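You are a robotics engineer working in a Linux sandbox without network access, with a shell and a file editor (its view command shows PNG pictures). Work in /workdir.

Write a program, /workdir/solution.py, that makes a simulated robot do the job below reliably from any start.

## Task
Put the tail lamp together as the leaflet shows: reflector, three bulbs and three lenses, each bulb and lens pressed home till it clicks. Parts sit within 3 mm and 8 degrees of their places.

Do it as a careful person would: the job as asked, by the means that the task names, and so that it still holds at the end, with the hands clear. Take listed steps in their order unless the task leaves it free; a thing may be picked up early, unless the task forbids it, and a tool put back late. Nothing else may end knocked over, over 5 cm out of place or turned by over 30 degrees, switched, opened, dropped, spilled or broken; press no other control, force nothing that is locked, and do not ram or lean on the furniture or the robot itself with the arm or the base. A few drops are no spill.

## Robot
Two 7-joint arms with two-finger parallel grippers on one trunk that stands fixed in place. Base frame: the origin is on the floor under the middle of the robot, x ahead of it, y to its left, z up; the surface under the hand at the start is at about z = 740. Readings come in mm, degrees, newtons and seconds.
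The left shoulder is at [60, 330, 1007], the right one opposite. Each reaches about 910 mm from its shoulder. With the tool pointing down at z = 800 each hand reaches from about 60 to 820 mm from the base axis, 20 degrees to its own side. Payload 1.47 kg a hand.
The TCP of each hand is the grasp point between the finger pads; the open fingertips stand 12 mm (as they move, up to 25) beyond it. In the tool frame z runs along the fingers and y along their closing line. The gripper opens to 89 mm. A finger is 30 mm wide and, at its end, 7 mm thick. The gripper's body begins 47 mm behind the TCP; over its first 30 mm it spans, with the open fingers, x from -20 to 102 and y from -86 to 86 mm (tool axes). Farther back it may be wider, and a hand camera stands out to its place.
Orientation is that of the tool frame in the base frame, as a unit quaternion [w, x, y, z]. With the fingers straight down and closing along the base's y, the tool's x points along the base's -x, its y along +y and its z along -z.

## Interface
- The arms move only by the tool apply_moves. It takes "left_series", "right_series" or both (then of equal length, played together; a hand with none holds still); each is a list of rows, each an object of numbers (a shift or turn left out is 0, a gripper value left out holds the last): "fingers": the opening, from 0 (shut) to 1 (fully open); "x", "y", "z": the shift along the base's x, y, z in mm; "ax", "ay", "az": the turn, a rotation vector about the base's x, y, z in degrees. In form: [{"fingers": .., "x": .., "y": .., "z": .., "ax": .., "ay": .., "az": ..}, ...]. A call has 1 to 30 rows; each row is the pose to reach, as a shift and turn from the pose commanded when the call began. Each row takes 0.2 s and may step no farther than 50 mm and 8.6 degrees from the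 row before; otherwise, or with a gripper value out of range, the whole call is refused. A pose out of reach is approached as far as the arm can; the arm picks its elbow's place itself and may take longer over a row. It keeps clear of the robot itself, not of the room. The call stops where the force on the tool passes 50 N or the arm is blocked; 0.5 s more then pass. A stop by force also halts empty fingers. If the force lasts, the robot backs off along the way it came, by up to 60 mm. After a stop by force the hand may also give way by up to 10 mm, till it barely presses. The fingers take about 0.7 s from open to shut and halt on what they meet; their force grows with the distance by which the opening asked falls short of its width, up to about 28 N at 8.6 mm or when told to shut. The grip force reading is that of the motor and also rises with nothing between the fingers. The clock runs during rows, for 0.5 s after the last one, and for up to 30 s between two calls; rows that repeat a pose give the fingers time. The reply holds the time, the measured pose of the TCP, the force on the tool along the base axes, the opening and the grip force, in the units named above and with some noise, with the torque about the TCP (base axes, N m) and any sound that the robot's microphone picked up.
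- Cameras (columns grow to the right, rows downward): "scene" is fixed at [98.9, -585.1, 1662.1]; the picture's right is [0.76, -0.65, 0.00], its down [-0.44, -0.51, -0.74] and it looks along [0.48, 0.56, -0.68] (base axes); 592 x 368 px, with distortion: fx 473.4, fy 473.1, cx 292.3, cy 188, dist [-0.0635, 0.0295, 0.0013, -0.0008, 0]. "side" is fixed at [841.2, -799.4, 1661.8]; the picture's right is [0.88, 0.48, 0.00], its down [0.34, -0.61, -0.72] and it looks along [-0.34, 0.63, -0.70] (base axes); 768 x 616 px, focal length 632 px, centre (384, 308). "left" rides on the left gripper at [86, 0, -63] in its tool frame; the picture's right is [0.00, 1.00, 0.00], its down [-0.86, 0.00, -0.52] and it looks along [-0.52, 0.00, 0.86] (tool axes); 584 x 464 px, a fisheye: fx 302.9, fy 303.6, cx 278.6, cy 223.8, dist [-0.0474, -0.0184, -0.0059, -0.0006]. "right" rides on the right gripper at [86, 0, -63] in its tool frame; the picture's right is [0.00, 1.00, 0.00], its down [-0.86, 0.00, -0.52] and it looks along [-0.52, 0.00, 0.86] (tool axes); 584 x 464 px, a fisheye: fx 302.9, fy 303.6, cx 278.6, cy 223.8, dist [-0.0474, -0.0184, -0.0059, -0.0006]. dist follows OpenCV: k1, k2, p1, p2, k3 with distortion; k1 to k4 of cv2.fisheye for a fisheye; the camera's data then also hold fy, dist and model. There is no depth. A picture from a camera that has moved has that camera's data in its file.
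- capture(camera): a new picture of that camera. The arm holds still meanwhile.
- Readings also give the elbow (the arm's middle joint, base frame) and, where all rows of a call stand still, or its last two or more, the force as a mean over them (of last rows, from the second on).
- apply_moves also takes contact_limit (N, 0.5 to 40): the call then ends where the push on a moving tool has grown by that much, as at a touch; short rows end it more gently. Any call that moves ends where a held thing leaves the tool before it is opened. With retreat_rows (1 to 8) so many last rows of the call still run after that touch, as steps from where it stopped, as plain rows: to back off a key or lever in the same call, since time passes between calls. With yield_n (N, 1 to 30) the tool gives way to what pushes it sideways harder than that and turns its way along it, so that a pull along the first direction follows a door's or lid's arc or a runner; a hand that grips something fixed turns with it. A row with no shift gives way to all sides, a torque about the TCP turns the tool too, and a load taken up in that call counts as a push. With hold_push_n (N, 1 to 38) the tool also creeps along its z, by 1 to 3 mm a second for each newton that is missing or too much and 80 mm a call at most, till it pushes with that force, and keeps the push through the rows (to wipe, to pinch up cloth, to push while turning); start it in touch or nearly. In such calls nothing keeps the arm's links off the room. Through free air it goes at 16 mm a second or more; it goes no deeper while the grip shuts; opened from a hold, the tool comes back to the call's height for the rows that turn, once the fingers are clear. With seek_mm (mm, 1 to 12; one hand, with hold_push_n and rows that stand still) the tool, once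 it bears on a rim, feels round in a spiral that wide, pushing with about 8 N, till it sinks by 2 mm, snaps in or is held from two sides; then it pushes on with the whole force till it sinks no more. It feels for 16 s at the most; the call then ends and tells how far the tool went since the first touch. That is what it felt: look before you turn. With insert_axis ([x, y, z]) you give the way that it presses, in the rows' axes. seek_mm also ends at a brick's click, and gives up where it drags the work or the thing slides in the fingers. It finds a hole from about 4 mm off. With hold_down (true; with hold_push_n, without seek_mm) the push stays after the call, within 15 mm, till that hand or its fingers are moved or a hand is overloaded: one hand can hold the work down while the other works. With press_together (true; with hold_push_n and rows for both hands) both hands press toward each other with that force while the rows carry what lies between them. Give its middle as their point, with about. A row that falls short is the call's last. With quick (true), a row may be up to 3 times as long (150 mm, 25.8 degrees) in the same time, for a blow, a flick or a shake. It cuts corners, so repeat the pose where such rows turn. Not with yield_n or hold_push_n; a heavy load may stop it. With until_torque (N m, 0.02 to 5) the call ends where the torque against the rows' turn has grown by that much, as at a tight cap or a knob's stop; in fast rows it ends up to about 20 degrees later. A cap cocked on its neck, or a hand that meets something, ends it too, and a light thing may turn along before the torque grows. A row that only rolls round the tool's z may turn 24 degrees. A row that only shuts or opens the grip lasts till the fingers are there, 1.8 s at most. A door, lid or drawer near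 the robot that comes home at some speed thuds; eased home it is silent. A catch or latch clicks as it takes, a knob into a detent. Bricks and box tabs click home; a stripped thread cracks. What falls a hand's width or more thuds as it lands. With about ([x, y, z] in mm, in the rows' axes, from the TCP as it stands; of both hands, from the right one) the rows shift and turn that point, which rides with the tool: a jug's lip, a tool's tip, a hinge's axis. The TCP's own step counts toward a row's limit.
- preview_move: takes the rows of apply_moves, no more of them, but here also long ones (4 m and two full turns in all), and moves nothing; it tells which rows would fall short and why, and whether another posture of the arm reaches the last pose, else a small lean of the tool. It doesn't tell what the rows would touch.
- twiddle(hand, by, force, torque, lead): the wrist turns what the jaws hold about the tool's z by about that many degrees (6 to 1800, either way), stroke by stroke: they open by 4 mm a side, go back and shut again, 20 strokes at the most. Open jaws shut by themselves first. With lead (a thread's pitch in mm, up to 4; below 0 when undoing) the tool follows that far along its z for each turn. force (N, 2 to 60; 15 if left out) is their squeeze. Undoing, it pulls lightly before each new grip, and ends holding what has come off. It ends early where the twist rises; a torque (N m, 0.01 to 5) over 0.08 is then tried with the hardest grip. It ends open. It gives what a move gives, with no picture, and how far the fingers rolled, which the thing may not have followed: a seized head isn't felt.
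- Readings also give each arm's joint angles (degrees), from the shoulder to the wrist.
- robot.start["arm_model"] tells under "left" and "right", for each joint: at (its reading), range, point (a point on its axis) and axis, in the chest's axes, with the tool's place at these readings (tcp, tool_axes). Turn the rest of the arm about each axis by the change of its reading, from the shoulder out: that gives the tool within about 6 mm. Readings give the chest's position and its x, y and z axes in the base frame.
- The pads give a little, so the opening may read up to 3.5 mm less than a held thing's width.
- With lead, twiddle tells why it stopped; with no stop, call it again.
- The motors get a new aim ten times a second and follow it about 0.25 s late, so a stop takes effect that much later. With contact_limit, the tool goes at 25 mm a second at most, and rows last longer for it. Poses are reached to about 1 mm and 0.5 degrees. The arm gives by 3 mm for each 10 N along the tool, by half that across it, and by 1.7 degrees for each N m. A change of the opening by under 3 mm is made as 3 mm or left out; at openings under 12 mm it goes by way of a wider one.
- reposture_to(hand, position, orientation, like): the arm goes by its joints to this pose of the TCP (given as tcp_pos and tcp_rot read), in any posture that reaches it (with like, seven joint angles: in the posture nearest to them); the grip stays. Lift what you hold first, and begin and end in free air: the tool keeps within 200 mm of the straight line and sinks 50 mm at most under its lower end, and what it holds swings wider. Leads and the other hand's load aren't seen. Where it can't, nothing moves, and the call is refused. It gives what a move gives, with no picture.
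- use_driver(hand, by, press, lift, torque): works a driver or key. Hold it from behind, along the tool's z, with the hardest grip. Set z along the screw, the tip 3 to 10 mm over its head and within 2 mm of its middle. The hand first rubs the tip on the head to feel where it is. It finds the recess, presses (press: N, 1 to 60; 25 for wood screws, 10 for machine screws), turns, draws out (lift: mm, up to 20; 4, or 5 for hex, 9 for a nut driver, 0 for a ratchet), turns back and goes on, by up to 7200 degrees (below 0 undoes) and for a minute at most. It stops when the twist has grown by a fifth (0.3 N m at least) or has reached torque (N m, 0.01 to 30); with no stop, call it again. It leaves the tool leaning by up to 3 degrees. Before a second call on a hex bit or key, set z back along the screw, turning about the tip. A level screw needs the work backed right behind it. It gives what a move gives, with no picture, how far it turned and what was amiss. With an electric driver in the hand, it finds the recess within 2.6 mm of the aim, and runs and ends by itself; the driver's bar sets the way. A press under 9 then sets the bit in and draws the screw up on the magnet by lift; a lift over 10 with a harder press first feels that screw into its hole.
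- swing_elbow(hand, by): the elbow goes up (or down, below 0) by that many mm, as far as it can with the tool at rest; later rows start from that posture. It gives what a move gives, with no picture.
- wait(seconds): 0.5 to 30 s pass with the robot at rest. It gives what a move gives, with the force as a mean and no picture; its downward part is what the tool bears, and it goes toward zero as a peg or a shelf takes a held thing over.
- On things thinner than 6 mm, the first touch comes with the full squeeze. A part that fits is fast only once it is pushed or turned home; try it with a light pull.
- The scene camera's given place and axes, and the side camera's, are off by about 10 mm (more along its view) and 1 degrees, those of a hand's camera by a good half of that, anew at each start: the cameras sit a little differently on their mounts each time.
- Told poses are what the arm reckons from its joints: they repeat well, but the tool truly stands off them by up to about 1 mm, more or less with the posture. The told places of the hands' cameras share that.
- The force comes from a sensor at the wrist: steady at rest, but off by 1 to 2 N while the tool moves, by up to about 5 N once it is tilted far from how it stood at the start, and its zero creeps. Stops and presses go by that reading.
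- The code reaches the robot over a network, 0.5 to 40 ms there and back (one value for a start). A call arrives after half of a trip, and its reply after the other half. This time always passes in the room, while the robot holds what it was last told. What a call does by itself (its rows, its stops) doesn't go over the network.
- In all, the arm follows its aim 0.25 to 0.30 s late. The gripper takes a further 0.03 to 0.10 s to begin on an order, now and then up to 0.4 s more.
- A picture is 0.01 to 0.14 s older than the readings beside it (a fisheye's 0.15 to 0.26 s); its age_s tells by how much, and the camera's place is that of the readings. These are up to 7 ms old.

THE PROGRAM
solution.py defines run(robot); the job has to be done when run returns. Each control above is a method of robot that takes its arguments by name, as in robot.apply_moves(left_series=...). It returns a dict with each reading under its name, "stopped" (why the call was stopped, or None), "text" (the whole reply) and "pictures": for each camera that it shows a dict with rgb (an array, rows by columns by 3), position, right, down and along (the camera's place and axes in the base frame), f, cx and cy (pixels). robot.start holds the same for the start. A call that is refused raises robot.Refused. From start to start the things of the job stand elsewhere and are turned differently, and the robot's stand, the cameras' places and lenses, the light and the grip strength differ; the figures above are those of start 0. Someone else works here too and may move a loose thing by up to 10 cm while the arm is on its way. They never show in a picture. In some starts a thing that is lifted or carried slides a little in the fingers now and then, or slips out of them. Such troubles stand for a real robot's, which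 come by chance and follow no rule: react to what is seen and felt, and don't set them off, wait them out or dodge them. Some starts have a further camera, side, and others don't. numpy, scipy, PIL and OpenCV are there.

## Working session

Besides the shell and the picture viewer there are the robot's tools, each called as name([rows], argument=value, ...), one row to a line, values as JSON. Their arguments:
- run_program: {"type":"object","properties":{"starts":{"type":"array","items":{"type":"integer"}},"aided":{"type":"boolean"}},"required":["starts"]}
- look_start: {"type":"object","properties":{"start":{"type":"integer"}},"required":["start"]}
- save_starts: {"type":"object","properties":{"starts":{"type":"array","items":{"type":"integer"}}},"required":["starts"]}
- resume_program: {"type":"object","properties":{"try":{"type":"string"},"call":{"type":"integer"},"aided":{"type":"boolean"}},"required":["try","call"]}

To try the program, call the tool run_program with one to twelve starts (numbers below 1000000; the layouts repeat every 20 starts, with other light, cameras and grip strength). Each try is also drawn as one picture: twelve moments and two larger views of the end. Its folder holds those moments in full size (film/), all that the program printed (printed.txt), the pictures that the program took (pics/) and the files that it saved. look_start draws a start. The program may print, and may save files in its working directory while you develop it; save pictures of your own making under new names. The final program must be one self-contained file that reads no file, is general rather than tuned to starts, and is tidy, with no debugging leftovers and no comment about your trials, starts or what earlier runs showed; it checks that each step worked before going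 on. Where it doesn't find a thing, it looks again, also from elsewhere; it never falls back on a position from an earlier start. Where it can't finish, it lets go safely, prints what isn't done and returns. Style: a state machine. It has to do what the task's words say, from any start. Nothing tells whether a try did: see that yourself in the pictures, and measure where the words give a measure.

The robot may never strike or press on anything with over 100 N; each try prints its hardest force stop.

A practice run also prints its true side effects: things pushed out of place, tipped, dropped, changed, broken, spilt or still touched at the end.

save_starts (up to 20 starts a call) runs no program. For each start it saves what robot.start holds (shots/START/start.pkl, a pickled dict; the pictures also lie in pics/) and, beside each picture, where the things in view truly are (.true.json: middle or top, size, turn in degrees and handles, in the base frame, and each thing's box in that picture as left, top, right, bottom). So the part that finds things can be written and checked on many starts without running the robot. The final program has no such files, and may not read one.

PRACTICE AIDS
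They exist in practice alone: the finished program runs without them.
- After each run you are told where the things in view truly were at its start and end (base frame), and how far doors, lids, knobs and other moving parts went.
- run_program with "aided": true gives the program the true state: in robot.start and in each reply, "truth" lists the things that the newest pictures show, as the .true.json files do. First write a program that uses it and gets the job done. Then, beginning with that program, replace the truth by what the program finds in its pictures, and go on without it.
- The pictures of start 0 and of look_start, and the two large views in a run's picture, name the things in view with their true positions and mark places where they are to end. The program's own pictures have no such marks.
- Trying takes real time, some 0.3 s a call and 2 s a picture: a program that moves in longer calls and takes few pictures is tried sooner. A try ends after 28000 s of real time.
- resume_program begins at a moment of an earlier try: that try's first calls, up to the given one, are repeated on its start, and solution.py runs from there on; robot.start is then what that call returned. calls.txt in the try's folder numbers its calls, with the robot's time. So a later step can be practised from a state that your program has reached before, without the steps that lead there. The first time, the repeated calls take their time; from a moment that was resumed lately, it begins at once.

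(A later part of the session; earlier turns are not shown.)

```bash
cd /workdir && cat dev/base.py; sed -n 1,200p runs/007_start0/printed.txt | cut -c1-170 | head -150
```

```text
import numpy as np, cv2, pickle
from scipy.spatial.transform import Rotation as Rot

DOWN = Rot.from_quat([0, 1, 0, 0])
def rot_of(q): return Rot.from_quat([q[1], q[2], q[3], q[0]])
def ori(yaw=0, pitch=0):
    return Rot.from_euler('z', yaw, degrees=True) * Rot.from_euler('y', -pitch, degrees=True) * DOWN
def wrap(a, p=360): return (a + p / 2) % p - p / 2

class Arm:
    def __init__(s, robot, hand):
        s.r, s.h = robot, hand
        s.last = robot.start
        s.sh = np.array([60, 330 if hand == 'left' else -330, 1007.])
        s.sync()
        M = s.R.as_matrix()
        yaw = np.degrees(np.arctan2(-M[0, 1], M[1, 1]))
        j7 = s.last[hand + '_joint angles'][6]
        rel = 180 + (j7 if hand == 'left' else -j7)
        guess = rel + s.az(s.p)
        s.yaw = guess + wrap(yaw - guess)
        s.pitch = np.degrees(np.arctan2(-M[2, 0], -M[2, 2]))
    def az(s, p): return np.degrees(np.arctan2(p[1] - s.sh[1], p[0] - s.sh[0]))
    def sync(s):
        s.p = np.array(s.last[s.h + '_tcp_pos'], float); s.R = rot_of(s.last[s.h + '_tcp_rot'])
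    def rep(s, tag=''):
        l, h = s.last, s.h
        print(tag, '|', l[h + '_tcp_pos'], np.round((rot_of(l[h + '_tcp_rot']) * ori(s.yaw, s.pitch).inv()).as_rotvec(degrees=True), 1), 'F', l[h + '_force'], 'M', l[h + '_moment'], 'w', l[h + '_width'], l[h + '_grip_force'], str(l['stopped'])[:18], l.get('heard', ''))
    def go(s, p, yaw=None, pitch=None, fingers=None, step=40, hold=1, **kw):
        yaw = s.yaw if yaw is None else yaw
        pitch = s.pitch if pitch is None else pitch
        p = np.array(p, float); d = p - s.p
        n = int(max(1, np.ceil(np.linalg.norm(d) / step), np.ceil(np.hypot(yaw - s.yaw, pitch - s.pitch) / 7.5)))
        if n > 22:
            s.go(s.p + d / 2, (yaw + s.yaw) / 2, (pitch + s.pitch) / 2, fingers, step, 0, **kw)
            return s.go(p, yaw, pitch, fingers, step, hold, **kw)
        rows = []
        for i in list(range(1, n + 1)) + [n] * hold:
            a = i / n
            rv = (ori(s.yaw + a * (yaw - s.yaw), s.pitch + a * (pitch - s.pitch)) * s.R.inv()).as_rotvec(degrees=True)
            row = dict(zip(('x', 'y', 'z', 'ax', 'ay', 'az'), map(float, np.r_[d * a, rv])))
            if fingers is not None: row['fingers'] = fingers
            rows.append(row)
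        s.last = s.r.apply_moves(**{s.h + '_series': rows}, **kw)
        s.p, s.R, s.yaw, s.pitch = p, ori(yaw, pitch), yaw, pitch
        s.rep('go %s %.0f %.0f' % (np.round(p, 1), yaw, pitch))
        if s.last['stopped'] or np.linalg.norm(s.last[s.h + '_tcp_pos'] - p) > 4:
            print('   !!', [l for l in s.last['text'].split('\n') if not l.startswith(('left_', 'right_', 'chest', 'clock'))])
            s.sync()
            M = s.R.as_matrix()
            s.yaw += wrap(np.degrees(np.arctan2(-M[0, 1], M[1, 1])) - s.yaw)
            s.pitch = np.degrees(np.arctan2(-M[2, 0], -M[2, 2]))
        return s.last
    def stretch(s, p, yaw, pitch):
        z = ori(yaw, pitch).apply([0, 0, 1])
        v = np.array(p) - 247 * z - s.sh
        u = v - z * (v @ z)
        return np.linalg.norm(v - 76 * u / np.linalg.norm(u))
    def canon(s, p, yaw, pitch):
        az = s.az(p); sg = 1 if s.h == 'right' else -1
        like = [sg * az, 0, 0, 110, 0, 75, sg * (180 - (yaw - az))]
        q = ori(yaw, pitch).as_quat()
        s.last = s.r.reposture_to(hand=s.h, position=[float(v) for v in p], orientation=[float(v) for v in (q[3], q[0], q[1], q[2])], like=[float(v) for v in like])
        s.p, s.R, s.yaw, s.pitch = np.array(p, float), ori(yaw, pitch), yaw, pitch
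        s.rep('canon %s' % np.round(like))
    def grip(s, mm, n=1):
        s.last = s.r.apply_moves(**{s.h + '_series': [{'fingers': mm / 89}] * n}); s.rep('grip %.1f' % mm)
    def snap(s, name, cam=None):
        r = s.r.capture(camera=cam or s.h)
        r['last'] = {k: v for k, v in s.last.items() if k != 'pictures'}
        pickle.dump(r, open(name + '.pkl', 'wb'))
        return r
    def look(s, name, tgt, yaw, pitch, dist):
        R = ori(yaw, pitch)
        p = np.array(tgt) - R.apply(np.array([86, 0, -63]) + dist * np.array([-.52, 0, .855]))
        while s.stretch(p, yaw, pitch) > 632:
            v = p - s.sh; v[2] = 0; p = p - 3 * v / np.linalg.norm(v)
        s.go(p, yaw, pitch, hold=2)
        s.snap(name)

    def fine(s, p, n=2):
        p = np.array(p, float)
        for _ in range(n):
            e = p - s.last[s.h + '_tcp_pos']
            if np.abs(e).max() < .15: break
            s.last = s.r.apply_moves(**{s.h + '_series': [dict(zip('xyz', map(float, e)))] * 2})
            s.rep('fine')
        s.p = p
    def down(s, dz, limit=3, n=None):
        n = n or int(np.ceil(abs(dz) / 1.5))
        s.last = s.r.apply_moves(**{s.h + '_series': [{'z': -dz * (i + 1) / n} for i in range(n)]}, contact_limit=limit)
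        s.rep('down %.0f' % dz); s.say(); s.p = np.array(s.last[s.h + '_tcp_pos'])
    def push(s, f, n=8, **kw):
        s.last = s.r.apply_moves(**{s.h + '_series': [{}] * n}, hold_push_n=f, **kw)
        s.rep('push %.0f' % f); s.say(); s.p = np.array(s.last[s.h + '_tcp_pos'])
    def say(s):
        t = [l for l in s.last['text'].split('\n') if not l.startswith(('left', 'right', 'chest', 'clock', 'heard')) and 'changed by as much' not in l]
        if t: print('     ', t)
    def truth(s, *names):
        r = s.r.capture(camera='scene')
        print('   TRUTH', [(t['name'], t['centre'], t.get('yaw'), t.get('tilt')) for t in r['truth'] if any(n in t['name'] for n in names)])

    def rel(s, rows, tag='rel', **kw):
        s.last = s.r.apply_moves(**{s.h + '_series': rows}, **kw); s.rep(tag); s.say()
    def to(s, p, yaw=None, pitch=None, **kw):
        s.go(p, yaw, pitch, **kw)
        if np.linalg.norm(np.array(p) - s.last[s.h + '_tcp_pos']) > 1.5:
            s.sync(); s.go(p, yaw, pitch)
    def press(s, fmax, zmin=None, step=2.0, gain=0.25, n=25):
        c = np.zeros(3)
        for i in range(n):
            F = np.array(s.last[s.h + '_force'])
            d = np.array([gain * F[0], gain * F[1], -step])
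            c += d
            s.rel([dict(zip('xyz', map(float, d)))] * 3, '  press %s' % np.round(c, 1))
            if s.last.get('heard') or s.last[s.h + '_force'][2] > fmax: break
        s.p = s.p + c
canon [  22.    0.    0.  110.    0.   75. -158.] | [500.3, 150.3, 950.0] [0.3 0.  0.2] F [0.0, 0.0, 0.1] M [-0.01, 0.0, 0.0] w 88.8 0.1 None 
canon [ -9.   0.   0. 110.   0.  75.  81.] | [480.1, -399.2, 1049.3] [0.2 0.1 0. ] F [-0.2, -0.3, 0.0] M [0.05, -0.03, 0.0] w 88.8 0.1 None 
go [ 460. -100. 1020.] 90 55 | [459.8, -100.3, 1020.5] [-0.2 -0.   0.3] F [0.2, -0.4, -0.4] M [0.07, 0.01, 0.02] w 88.8 0.0 None 
go [500. 150. 950.] 90 0 | [500.6, 150.4, 950.2] [0.  0.2 0. ] F [0.1, -0.2, 0.3] M [0.03, 0.02, 0.0] w 88.8 0.0 None 
grip 15.0 | [500.5, 150.3, 950.2] [0.  0.2 0. ] F [0.2, -0.2, 0.4] M [0.04, 0.03, 0.0] w 14.4 0.1 None 
canon [  -0.    0.    0.  110.    0.   75. -160.] | [399.9, 329.8, 1050.6] [ 0.1 -0.1 -0.3] F [0.2, 0.1, 0.3] M [-0.02, 0.03, 0.0] w 14.4 0.1 None 
grip 89.0 | [400.1, 329.9, 1050.2] [ 0.1 -0.1  0. ] F [0.0, 0.1, 0.1] M [-0.01, 0.0, 0.01] w 88.8 0.1 None 
go [ 500. -250.  950.] 90 0 | [500.5, -250.1, 950.9] [ 0.3 -0.  -0.2] F [0.0, 0.0, -0.3] M [0.01, 0.0, 0.0] w 88.8 0.0 None 
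go [ 656. -214.  860.] 181 -15 | [656.3, -213.8, 859.7] [ 0.   0.1 -0.3] F [-0.2, -0.3, 0.0] M [0.04, -0.03, 0.0] w 40.4 0.0 None 
go [ 652.4 -214.1  781.5] 181 -15 | [652.0, -213.8, 781.0] [0.1 0.1 0.2] F [-0.5, -0.4, -0.5] M [0.06, -0.09, 0.02] w 40.4 0.1 None 
grip 0.0 | [651.9, -213.8, 781.0] [-0.   0.1  0.2] F [-0.1, -0.4, -0.2] M [0.05, -0.02, 0.02] w 20.0 27.5 None 
go [ 652.4 -214.1  841.5] 181 -15 | [651.9, -214.4, 841.8] [-0.   0.1  0.2] F [-0.3, -0.1, -0.2] M [0.0, -0.05, 0.0] w 20.0 27.6 None 
   TRUTH [('stop lamp bulb', [656.0, -214.0, 819.0], 91.0, 0)]
--- holder 0 0 0
go [ 580.9 -119.7  803. ] 180 -15 | [580.3, -119.9, 802.6] [0.1 0.1 0. ] F [-0.3, -0.4, -0.1] M [0.04, -0.04, 0.01] w 20.0 28.3 None 
down 18 | [581.1, -119.4, 788.2] [0.1 0.1 0. ] F [-0.2, -0.7, -0.1] M [0.1, -0.05, 0.02] w 20.0 28.0 stopped in row 12  
  press [-0.  -0.2 -2. ] | [581.0, -119.5, 788.2] [ 0.2 -0.1  0. ] F [-0.2, -0.2, 2.8] M [0.09, -0.03, 0.03] w 20.0 28.0 None 
  press [-0.1 -0.2 -4. ] | [581.0, -119.5, 788.1] [ 0.1 -0.2  0. ] F [-1.6, -0.7, 6.0] M [0.06, -0.02, 0.02] w 20.0 27.5 None 
   depth 8.899999999999977
   TRUTH [('stop lamp bulb', [585.0, -119.0, 765.0], 90.0, 0)]
go [ 581.  -119.6  809.2] 180 -15 | [580.2, -120.0, 808.8] [0.1 0.1 0. ] F [0.1, -0.3, -0.2] M [0.04, 0.01, 0.02] w 20.0 28.1 None 
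--- holder 1.5 0 0
go [ 582.4 -119.7  803. ] 180 -15 | [582.2, -120.3, 802.9] [0.1 0.1 0. ] F [-0.2, -0.1, -0.1] M [0.01, -0.03, 0.0] w 20.0 27.9 None 
down 18 | [582.0, -120.2, 797.0] [0.1 0.1 0. ] F [-0.1, 0.1, 0.1] M [0.0, -0.05, 0.01] w 20.0 27.6 stopped in row 6 ( 
  press [-0.  0. -2.] | [582.1, -120.1, 796.9] [0.1 0.1 0. ] F [-1.2, -0.8, 3.3] M [0.0, 0.01, 0.01] w 20.0 28.0 None 
   depth 0.10000000000002274
   TRUTH [('stop lamp bulb', [586.0, -120.0, 774.0], 90.0, 0)]
go [ 582.  -120.2  820. ] 180 -15 | [581.6, -119.8, 820.0] [0.1 0.1 0. ] F [0.0, -0.5, -0.2] M [0.06, -0.01, 0.01] w 20.0 27.5 None 
--- holder -2.5 0 0
go [ 578.4 -119.7  803. ] 180 -15 | [578.4, -120.6, 803.2] [0.1 0.1 0. ] F [0.0, -0.3, -0.2] M [0.04, 0.0, 0.01] w 20.0 28.1 None 
down 18 | [579.0, -119.6, 788.1] [0.1 0.1 0. ] F [0.1, -0.3, -0.1] M [0.03, -0.01, 0.01] w 20.0 28.4 stopped in row 12  
  press [ 0.  -0.1 -2. ] | [578.8, -119.7, 788.1] [ 0.1 -0.1  0.1] F [-0.1, 0.3, 2.7] M [0.03, -0.02, 0.01] w 20.0 28.1 None 
  press [ 0.  0. -4.] | [579.2, -119.5, 788.0] [ 0.1 -0.1  0. ] F [-2.5, -1.3, 6.3] M [-0.02, 0.04, 0.01] w 20.0 27.8 None 
   depth 9.0
   TRUTH [('stop lamp bulb', [583.0, -119.0, 765.0], 90.0, 0)]
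go [ 579.  -119.6  809.1] 180 -15 | [578.2, -120.0, 809.0] [0.1 0.2 0. ] F [0.0, -0.4, 0.0] M [0.05, 0.01, 0.02] w 20.0 28.0 None 
--- holder 0 0 5
go [ 580.9 -120.1  803. ] 185 -15 | [580.3, -119.9, 803.4] [ 0.2  0.1 -0.1] F [0.0, -0.5, -0.2] M [0.06, 0.01, 0.03] w 20.0 27.7 None 
down 18 | [580.5, -119.9, 797.1] [ 0.2  0.1 -0.1] F [0.0, -0.4, -0.1] M [0.05, -0.01, 0.01] w 20.0 27.7 stopped in row 6 ( 
  press [ 0.  -0.1 -2. ] | [580.7, -119.7, 797.0] [ 0.2 -0.1 -0.1] F [-1.3, -0.9, 3.3] M [0.02, 0.01, 0.0] w 20.0 27.9 None 
   depth 0.0
   TRUTH [('stop lamp bulb', [585.0, -119.0, 774.0], 95.0, 0)]
go [ 580.5 -120.   820.1] 185 -15 | [580.5, -120.6, 820.2] [ 0.2  0.1 -0.1] F [-0.1, -0.1, -0.1] M [0.01, 0.0, 0.0] w 20.0 27.4 None 
--- holder 0 0 10
go [ 580.9 -120.4  803. ] 190 -15 | [580.8, -120.7, 802.6] [ 0.1 -0.1 -0. ] F [-0.1, -0.5, 0.2] M [0.06, 0.0, 0.02] w 20.0 28.0 None 
down 18 | [580.9, -120.8, 797.2] [-0.  -0.1 -0.2] F [-0.3, -0.3, 0.4] M [0.05, -0.06, 0.02] w 20.0 27.7 stopped in row 6 ( 
  press [-0.1 -0.1 -2. ] | [581.1, -120.7, 797.1] [ 0.1 -0.1 -0. ] F [-1.6, -0.8, 3.5] M [0.01, -0.03, 0.01] w 20.0 28.6 None 
   depth -0.10000000000002274
   TRUTH [('stop lamp bulb', [585.0, -120.0, 774.0], 100.0, 0)]
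go [ 580.8 -120.9  820.2] 190 -15 | [580.4, -120.4, 820.2] [-0.  -0.1 -0.2] F [-0.3, -0.2, 0.2] M [0.02, -0.03, 0.01] w 20.0 28.5 None 
go [ 580.8 -120.9  870.2] 190 -15 | [580.6, -121.0, 870.1] [-0.  -0.1 -0.2] F [0.1, -0.7, -0.1] M [0.09, -0.01, 0.03] w 20.0 28.1 None 
go [685.9  50.3 871. ] 180 -15 | [686.0, 50.5, 870.6] [-0.3  0.1  0.3] F [-0.2, -0.2, -0.2] M [0.02, -0.03, 0.01] w 20.0 28.5 None 
--- socket 0 0 0
go [685.9  50.3 843. ] 180 -15 | [686.3, 50.4, 843.0] [ 0.  -0.2 -0.3] F [-0.2, 0.0, 0.4] M [-0.01, -0.03, 0.0] w 20.0 27.6 None 
down 16 | [686.2, 49.9, 829.3] [ 0.  -0.1 -0.3] F [-0.4, -0.6, 0.7] M [0.04, -0.03, 0.03] w 20.0 27.9 stopped in row 11  
  press [-0.1 -0.2 -2. ] | [686.3, 49.9, 829.3] [ 0.  -0.2 -0.3] F [-1.2, -1.3, 2.8] M [0.03, -0.01, 0.02] w 20.0 27.5 None 
  press [-0.4 -0.5 -4. ] | [686.1, 49.8, 829.2] [ 0.1 -0.4 -0.2] F [-0.1, -1.2, 3.9] M [0.05, -0.07, 0.02] w 20.0 27.8 None 
   depth 7.7999999999999545
   TRUTH [('stop lamp bulb', [690.0, 50.0, 807.0], 90.0, 0)]
go [685.8  49.4 845.3] 180 -15 | [685.3, 49.4, 844.5] [ 0.1 -0.1 -0.2] F [-0.2, -0.3, 0.2] M [0.03, -0.02, 0.01] w 20.0 27.7 None 
--- socket 0 0 3
go [685.9  50.1 843. ] 183 -15 | [685.5, 49.9, 843.0] [ 0.1 -0.2 -0.2] F [-0.2, -0.5, -0.1] M [0.05, -0.04, 0.02] w 20.0 28.3 None 
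down 16 | [685.7, 49.9, 835.3] [-0.  -0.2 -0.2] F [0.3, -0.5, 0.5] M [0.07, 0.02, 0.01] w 20.0 28.3 stopped in row 7 ( 
  press [ 0.1 -0.1 -2. ] | [685.7, 49.9, 835.3] [ 0.1 -0.2 -0.2] F [-1.1, -1.2, 3.1] M [0.03, 0.04, -0.01] w 20.0 27.8 None 
   depth 1.7000000000000455
   TRUTH [('stop lamp bulb', [690.0, 50.0, 813.0], 93.0, 1)]
go [685.8  49.8 853.3] 183 -15 | [685.5, 50.6, 853.8] [ 0.1 -0.2 -0.1] F [0.0, -0.2, 0.2] M [0.02, 0.0, 0.01] w 20.0 27.4 None 
--- socket 0 0 5
go [685.9  49.9 843. ] 185 -15 | [685.8, 50.5, 843.2] [ 0.  -0.2 -0. ] F [-0.3, -0.1, -0.1] M [0.0, -0.05, 0.0] w 20.0 27.4 None 
down 16 | [685.6, 50.0, 835.9] [ 0.  -0.2 -0. ] F [0.4, -0.4, 0.6] M [0.08, -0.02, 0.02] w 20.0 27.6 stopped in row 8 ( 
  press [ 0.1 -0.1 -2. ] | [685.6, 50.0, 835.9] [ 0.1 -0.2 -0.1] F [-1.2, -1.2, 3.0] M [0.03, 0.0, -0.01] w 20.0 27.7 None 
  press [-0.2 -0.4 -4. ] | [685.6, 50.0, 835.8] [ 0.1 -0.2 -0.1] F [-2.6, -2.0, 5.4] M [-0.01, 0.04, -0.03] w 20.0 27.6 None 
   depth 1.2000000000000455
   TRUTH [('stop lamp bulb', [690.0, 50.0, 813.0], 95.0, 1)]
go [685.4  49.6 851.9] 185 -15 | [685.6, 50.3, 852.4] [ 0.2 -0.2 -0. ] F [-0.4, -0.3, 0.5] M [0.04, -0.05, 0.0] w 20.0 27.9 None 
--- socket 0 0 -4
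go [685.9  50.6 843. ] 176 -15 | [685.9, 50.8, 843.2] [ 0.2 -0.1  0.1] F [-0.1, -0.3, 0.2] M [0.03, -0.01, 0.01] w 20.0 27.9 None 
down 16 | [685.8, 50.3, 835.7] [ 0.2 -0.1  0.1] F [-0.1, -0.3, 0.3] M [0.02, 0.0, 0.01] w 20.0 27.9 stopped in row 7 ( 
  press [-0.  -0.1 -2. ] | [685.8, 50.2, 835.7] [ 0.2 -0.1  0.1] F [-1.6, -1.3, 2.9] M [-0.01, 0.02, 0.02] w 20.0 27.8 None 
  press [-0.4 -0.4 -4. ] | [685.8, 50.2, 835.7] [ 0.2 -0.1  0.1] F [-2.8, -2.0, 5.4] M [-0.05, 0.07, 0.04] w 20.0 28.3 None 
   depth 1.2999999999999545
   TRUTH [('stop lamp bulb', [690.0, 50.0, 813.0], 86.0, 1)]
go [685.4  49.9 851.7] 176 -15 | [685.5, 50.8, 852.2] [ 0.2 -0.1  0.1] F [-0.1, -0.5, 0.4] M [0.07, -0.02, 0.02] w 20.0 27.7 None 
--- socket 0 0 -8
go [686.   50.8 843. ] 172 -15 | [686.2, 51.7, 843.2] [ 0.2 -0.1  0.1] F [-0.2, -0.2, 0.1] M [0.03, -0.03, 0.01] w 20.0 27.8 None 
down 16 | [685.9, 51.3, 836.5] [0.1 0.  0.1] F [-0.8, -1.0, 0.4] M [0.06, 0.01, 0.02] w 20.0 27.4 stopped in row 7 ( 
  press [-0.2 -0.2 -2. ] | [685.8, 51.2, 836.4] [ 0.2 -0.1  0.2] F [-2.0, -1.6, 2.8] M [0.01, 0.02, 0.03] w 20.0 27.8 None 
  press [-0.7 -0.6 -4. ] | [685.8, 51.2, 836.4] [ 0.2 -0.1  0.2] F [-2.2, -1.7, 4.1] M [0.01, 0.03, 0.04] w 20.0 27.5 None 
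   depth 0.6000000000000227
   TRUTH [('stop lamp bulb', [690.0, 51.0, 814.0], 82.0, 1)]
go [685.2  50.5 832.5] 174 -15 | [685.7, 51.0, 836.1] [ 0.1 -0.2 -0.2] F [-1.6, -1.4, 4.1] M [-0.01, 0.03, 0.05] w 20.0 27.8 None 
   depth 0.8999999999999773
go [685.2  50.4 832.5] 175 -15 | [685.7, 50.8, 835.8] [ 0.1 -0.2 -0.1] F [-1.9, -2.2, 4.0] M [0.02, 0.0, 0.05] w 20.0 27.3 None 
   depth 1.2000000000000455
go [685.1  50.3 832.5] 176 -15 | [685.6, 50.5, 835.4] [ 0.  -0.3 -0.3] F [-2.0, -2.5, 3.3] M [0.02, 0.0, 0.04] w 20.0 28.2 None 
   depth 1.6000000000000227
go [685.1  50.2 832.5] 178 -15 | [685.9, 49.9, 832.8] [0.1 0.1 0.1] F [0.5, -0.3, -0.1] M [0.03, -0.07, 0.02] w 20.0 28.1 None 
   depth 4.2000000000000455
  press [ 0.1 -0.1 -2. ] | [685.8, 49.8, 830.8] [0.3 0.  0.1] F [0.3, -0.5, 0.1] M [0.06, -0.01, 0.02] w 20.0 28.1 None 
  press [ 0.2 -0.2 -4. ] | [685.7, 49.8, 829.3] [0.3 0.  0.1] F [-0.2, -0.6, 1.4] M [0.05, 0.0, 0.02] w 20.0 27.7 None 
  press [ 0.2 -0.4 -6. ] | [685.7, 49.8, 829.3] [0.3 0.  0.1] F [-1.1, -1.1, 3.3] M [0.01, 0.02, 0.02] w 20.0 28.3 None 
  press [-0.1 -0.6 -8. ] | [685.7, 49.9, 829.2] [0.3 0.  0.1] F [-2.4, -2.0, 5.9] M [-0.02, 0.08, 0.03] w 20.0 27.8 None 
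  press [ -0.7  -1.1 -10. ] | [685.6, 49.8, 829.2] [ 0.4 -0.2  0.1] F [-2.0, -1.6, 7.4] M [0.0, 0.06, 0.04] w 20.0 27.8 None 
  press [ -1.2  -1.5 -12. ] | [685.4, 49.8, 829.1] [ 0.3 -0.4 -0. ] F [-0.2, -1.3, 8.1] M [0.04, -0.04, 0.05] w 20.0 28.1 None 
  press [ -1.3  -1.8 -14. ] | [685.5, 49.8, 829.1] [ 0.3 -0.3 -0. ] F [-2.5, -1.8, 11.0] M [0.01, 0.04, 0.04] w 20.0 28.1 None 
  press [ -1.9  -2.3 -16. ] | [685.3, 49.8, 829.0] [ 0.4 -0.6 -0. ] F [-0.8, -1.6, 12.2] M [0.04, 0.02, 0.07] w 20.0 27.8 None 
  press [ -2.1  -2.7 -18. ] | [685.4, 49.7, 828.9] [ 0.5 -0.5 -0. ] F [-3.1, -2.1, 14.8] M [0.03, 0.07, 0.05] w 20.0 28.2 None 
  press [ -2.9  -3.2 -20. ] | [685.7, 49.5, 827.9] [ 0.5 -0.9 -0.1] F [-0.9, -1.2, 15.4] M [-0.05, -0.04, -0.03] w 20.0 28.0 None snap
   TRUTH [('stop lamp bulb', [690.0, 50.0, 806.0], 88.0, 1)]
go [685.7  49.5 827.9] 178 -15 | [686.2, 49.7, 828.0] [ 0.2  0.1 -0.1] F [1.5, 0.3, 0.4] M [0.08, -0.02, -0.03] w 20.0 27.7 None 
grip 36.0 | [686.2, 49.7, 827.9] [ 0.2  0.1 -0.1] F [0.0, -0.3, 0.0] M [0.04, -0.01, 0.01] w 35.6 0.0 None 
go [685.7  49.5 897.9] 178 -15 | [685.9, 49.4, 898.5] [ 0.2  0.1 -0.1] F [-0.2, 0.0, 0.5] M [-0.01, -0.02, 0.0] w 35.6 0.1 None 
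   TRUTH [('stop lamp bulb', [690.0, 50.0, 806.0], 88.0, 0)]
go [ 700. -104.  880.] 200 -20 | [699.9, -103.5, 880.7] [-0.2 -0.1 -0. ] F [-0.1, -0.5, 0.0] M [0.07, -0.02, 0.03] w 69.6 0.0 None 
go [ 771. -104.  880.] 200 -20 | [770.8, -103.5, 880.2] [-0.2 -0.1 -0. ] F [0.0, -0.3, 0.2] M [0.03, 0.0, 0.01] w 69.6 0.0 None 
go [ 771. -104.  778.] 200 -20 | [770.4, -103.5, 777.5] [ 0.  -0.1 -0. ] F [-0.3, -0.4, 0.0] M [0.06, -0.05, 0.02] w 69.6 0.1 None 
grip 0.0 | [770.7, -103.7, 778.7] [ 0.  -0.1 -0.1] F [-0.4, -0.4, 0.0] M [0.05, -0.05, 0.02] w 50.0 27.4 None 
go [ 771. -104.  878.] 200 -20 | [770.8, -103.8, 878.6] [ 0.  -0.2 -0. ] F [-0.1, -0.2, -0.1] M [0.02, -0.02, 0.0] w 50.0 27.5 None 
go [689.7 -49.7 878.7] 200 -20 | [689.8, -49.8, 879.1] [ 0.  -0.1 -0. ] F [-0.2, -0.4, -0.2] M [0.06, -0.02, 0.02] w 50.0 28.2 None 
--- lens 0 0
go [689.7 -49.7 893.7] 200 -20 | [689.4, -49.1, 894.4] [ 0.  -0.1 -0.1] F [0.0, -0.3, -0.1] M [0.03, 0.0, 0.02] w 50.0 27.6 None 
go [689.7 -49.7 828.7] 200 -20 | [689.5, -49.2, 828.8] [ 0.  -0.1 -0. ] F [0.0, -0.3, -0.3] M [0.04, -0.02, 0.02] w 50.0 27.5 None 
down 14 | [689.9, -49.8, 822.1] [-0.1 -0.1 -0.1] F [-0.3, -1.0, 0.1] M [0.06, 0.0, 0.03] w 50.0 28.0 stopped in row 7 ( 
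  press [-0.1 -0.2 -2. ] | [689.9, -49.8, 822.1] [ 0.  -0.1 -0. ] F [-1.2, -1.5, 2.8] M [-0.01, 0.08, 0.02] w 50.0 27.8 None 
  press [-0.4 -0.6 -4. ] | [690.0, -49.7, 822.1] [-0.2 -0.  -0. ] F [-2.6, -2.1, 5.6] M [-0.09, 0.16, 0.0] w 50.0 28.1 None 
   depth 2.6000000000000227
   TRUTH [('indicator lens', [690.0, -50.0, 809.0], 17.0, 0), ('indicator lens', [780.0, -236.0, 765.0], 130.0, 0)]
--- lens 1.5 0
go [689.5 -50.4 833.1] 200 -20 | [689.2, -50.4, 833.0] [ 0.  -0.1 -0.1] F [0.0, -0.5, -0.1] M [0.07, -0.01, 0.03] w 50.0 27.7 None 
go [691.2 -49.7 828.7] 200 -20 | [691.3, -49.4, 829.3] [ 0.1 -0.2  0. ] F [-0.4, -0.5, 0.1] M [0.06, -0.04, 0.02] w 50.0 27.3 None 
down 14 | [690.9, -49.6, 823.2] [-0.1 -0.1 -0.1] F [-0.6, -0.8, 0.4] M [0.01, 0.05, 0.01] w 50.0 27.8 stopped in row 7 ( 
  press [-0.2 -0.2 -2. ] | [691.0, -49.6, 823.2] [ 0.  -0.1 -0. ] F [-1.1, -1.1, 3.1] M [-0.02, 0.11, 0.02] w 50.0 27.4 None 
   depth 1.5
   TRUTH [('indicator lens', [692.0, -49.0, 810.0], 17.0, 0), ('indicator lens', [780.0, -236.0, 765.0], 130.0, 0)]
--- lens 0 -2.5
go [690.8 -49.8 836.2] 200 -20 | [690.7, -50.2, 836.2] [-0.1 -0.1 -0.1] F [-0.2, -0.7, 0.1] M [0.08, -0.02, 0.02] w 50.0 28.1 None 
go [689.7 -52.2 828.7] 200 -20 | [690.0, -52.5, 828.7] [ 0.  -0.2 -0.1] F [-0.1, -0.5, 0.0] M [0.07, -0.01, 0.02] w 50.0 27.6 None 
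down 14 | [689.6, -51.0, 819.8] [ 0.  -0.2 -0.1] F [-0.1, 0.4, 0.8] M [0.07, 0.0, 0.02] w 50.0 27.7 stopped in row 8 ( 
  press [-0.   0.1 -2. ] | [689.9, -50.9, 819.7] [ 0.1 -0.2  0. ] F [-1.9, 0.2, 3.4] M [0.06, 0.06, 0.03] w 50.0 28.1 None 
   depth 5.0
   TRUTH [('indicator lens', [690.0, -51.0, 806.0], 17.0, 0), ('indicator lens', [780.0, -236.0, 765.0], 130.0, 0)]
--- lens -3.5 0
go [689.6 -50.9 832.8] 200 -20 | [690.0, -52.1, 832.2] [-0.1 -0.1 -0.1] F [0.2, -0.4, 0.0] M [0.06, 0.04, 0.02] w 50.0 28.2 None 
go [686.2 -49.7 828.7] 200 -20 | [686.3, -50.4, 828.8] [-0.1 -0.1 -0.1] F [-0.1, -0.5, 0.1] M [0.05, -0.01, 0.02] w 50.0 27.8 None 
down 14 | [687.7, -50.5, 823.7] [ 0.  -0.2 -0.1] F [0.8, -0.3, 0.8] M [0.06, -0.06, 0.01] w 50.0 27.8 stopped in row 6 ( 
  press [ 0.2 -0.1 -2. ] | [687.5, -50.5, 823.5] [ 0.1 -0.6 -0. ] F [2.2, -0.4, 2.5] M [0.08, -0.16, 0.03] w 50.0 27.5 None 
  press [ 0.8 -0.2 -4. ] | [688.5, -50.7, 822.4] [-0.  -0.6 -0. ] F [1.9, -0.6, 4.0] M [0.04, -0.18, 0.03] w 50.0 28.0 None 
   depth 2.300000000000068
   TRUTH [('indicator lens', [689.0, -50.0, 809.0], 17.0, 0), ('indicator lens', [780.0, -236.0, 765.0], 130.0, 0)]
--- lens 0 0
```

```bash
cd /workdir && cut -c1-170 runs/011_start1/log.txt | head -40; cat runs/011_start1/printed.txt
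```

```text
1 1.6 swing_to/find_lamp/<module> l [472.3 218.  979.7] F [ 0.1 -0.3  0.2] M [ 0.07 -0.02  0.01] w 88.7 j [  18  -18   -1  138   -6   47 -159] 
2 2.6 view/_rec_view/find_lamp l [472.3 217.9 980. ] F [-0.2 -0.1  0.2] M [ 0.04 -0.04  0.01] w 88.7 j [  18  -18   -1  138   -7   47 -159] 
3 capture 0
4 4.5 swing_to/travel/park/use/calibrate_hands l [441.  247.6 949.5] F [-0.4 -0.2  0.1] M [ 0.04 -0.05 -0.01] w 88.7 j [  15  -14   -3  135    0   59 -145] 
5 7.0 swing_to/travel/look_like/calibrate_hands r [675.7   5.9 971.2] F [-0.3 -0.1  0.1] M [ 0.03 -0.05 -0.01] w 88.7 j [ 25  34   1  74  13  56 140] 
6 8.1 view/_rec_view/look_like/calibrate_hands r [675.8   5.9 971.2] F [-0.3  0.   0. ] M [ 0.02 -0.05 -0.01] w 88.7 j [ 25  34   1  74  13  56 140] 
7 capture 1
8 10.7 swing_to/travel/look_like/calibrate_hands r [656.2  -1.  912.9] F [-0.2 -0.2  0. ] M [ 0.04 -0.03 -0.01] w 88.7 j [ 28  48   1  55   0  77 101] 
9 11.7 view/_rec_view/look_like/calibrate_hands r [656.2  -1.2 913. ] F [-0.3 -0.2  0.1] M [ 0.04 -0.04  0.  ] w 88.7 j [ 28  48   1  55   0  77 101] 
10 capture 2
11 13.4 swing_to/travel/look_like/calibrate_hands r [645.9  65.  937.7] F [-0.1  0.  -0.1] M [ 0.02 -0.02 -0.01] w 88.7 j [37 50  0 49 -9 76 63] 
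12 14.5 view/_rec_view/look_like/calibrate_hands r [645.9  64.8 938.2] F [ 0.1 -0.1  0. ] M [0.02 0.01 0.01] w 88.7 j [37 50  0 49 -9 76 63] 
13 capture 3
14 17.4 swing_to/travel/look_like/calibrate_hands r [679.6  25.1 917.8] F [-0.1 -0.1  0. ] M [ 0.02 -0.01  0.01] w 88.7 j [ 27  33   1  90  19  29 -34] 
15 18.4 view/_rec_view/look_like/calibrate_hands r [679.8  25.1 917.9] F [-0.1 -0.2  0. ] M [ 0.02 -0.01  0.02] w 88.7 j [ 27  33   1  90  19  29 -34] 
16 capture 4
17 20.3 swing_to/travel/look_like/calibrate_hands r [690.1 -11.7 937.9] F [ 0.  -0.1 -0.1] M [ 0.02  0.   -0.01] w 88.7 j [ 23  50   1  50   8  76 -62] 
18 21.3 view/_rec_view/look_like/calibrate_hands r [690.2 -11.4 938.2] F [0. 0. 0.] M [ 0.01  0.   -0.01] w 88.7 j [ 24  50   1  50   8  76 -62] 
19 capture 5
20 23.1 swing_to/travel/look_like/calibrate_hands r [638.8  30.2 914. ] F [ 0.2  0.1 -0.1] M [0. 0. 0.] w 88.7 j [  31   49    2   54   -1   77 -100] 
21 24.1 view/_rec_view/look_like/calibrate_hands r [638.5  30.3 913.3] F [-0.1 -0.1 -0.1] M [ 0.03 -0.03  0.01] w 88.7 j [ 31  49   2  54  -1  77 -99] 
22 capture 6
23 26.9 swing_to/travel/look_like/calibrate_hands r [ 671.2 -179.9  912. ] F [-0.1 -0.2  0.3] M [ 0.03 -0.01  0.  ] w 88.7 j [ 13  34   1  79   0  67 -94] 
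24 27.9 view/_rec_view/look_like/calibrate_hands r [ 671.8 -178.7  912.1] F [-0.1 -0.1  0.2] M [ 0.02 -0.02  0.  ] w 88.7 j [ 13  34   1  79   0  67 -94] 
25 capture 7
26 31.2 swing_to/travel/look_like/calibrate_hands r [ 644.7 -209.2  929.5] F [-0.1 -0.1 -0.3] M [ 0.01 -0.03  0.02] w 88.7 j [ 12  14   0 113   0  33  -1] 
27 32.2 view/_rec_view/look_like/calibrate_hands r [ 644.9 -209.1  929.7] F [-0.1  0.  -0.1] M [ 0.01 -0.02  0.02] w 88.7 j [ 12  14   0 113   0  33  -1] 
28 capture 8
29 36.3 swing_to/travel/look_like/calibrate_hands r [ 670.1 -212.3  928.9] F [-0.1 -0.1  0. ] M [ 0.02 -0.02  0.01] w 88.7 j [ 10  25  -1  92   8  55 137] 
30 37.3 view/_rec_view/look_like/calibrate_hands r [ 669.9 -212.3  928.6] F [ 0.  -0.1 -0.1] M [0.02 0.   0.01] w 88.7 j [ 10  25  -1  92   8  55 137] 
31 capture 9
32 39.7 swing_to/travel/park/use/calibrate_hands r [ 449.4 -357.1  949.6] F [0.  0.  0.1] M [0.02 0.01 0.01] w 88.7 j [ -4 -14   0 135   0  59 145] 
33 42.6 swing_to/travel/look_like/calibrate_hands l [649.5  50.2 970.5] F [ 0.  -0.3  0.2] M [ 0.07 -0.04  0.  ] w 88.7 j [  29   23   -1   92  -12   47 -145] 
34 43.6 view/_rec_view/look_like/calibrate_hands l [649.4  50.1 970.4] F [ 0.  -0.2  0.1] M [ 0.06 -0.03  0.  ] w 88.7 j [  29   23   -1   92  -12   47 -145] 
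35 capture 10
36 45.8 swing_to/travel/look_like/calibrate_hands l [631.6  49.4 912. ] F [ 0.6 -0.4  0.4] M [ 0.06  0.08 -0.01] w 88.7 j [ 27  36  -1  76   1  68 -94] 
37 46.8 view/_rec_view/look_like/calibrate_hands l [631.4  49.8 912. ] F [ 0.1 -0.2  0. ] M [ 0.02  0.02 -0.01] w 88.7 j [ 27  36  -1  76   1  68 -94] 
38 capture 11
39 48.6 swing_to/travel/look_like/calibrate_hands l [711.1  73.9 930.8] F [-0.9  0.   0. ] M [ 0.02 -0.09  0.01] w 88.7 j [ 18  48   0  53   9  74 -68] 
40 49.6 view/_rec_view/look_like/calibrate_hands l [711.   73.5 930.4] F [ 0.2 -0.2  0. ] M [ 0.03  0.04 -0.01] w 88.7 j [ 18  49   0  53   9  75 -68] 
right [690.72  48.62 739.28  -0.35] [ 3.84  3.97  7.77 -0.4   0.03  0.41] 0.8966074313408724
left [689.87  49.54 740.63   0.08] [-0.96 -0.8  -2.4   0.47  0.66 -0.16] 0.7229102167182663
calls 59 views 19 real 104
```

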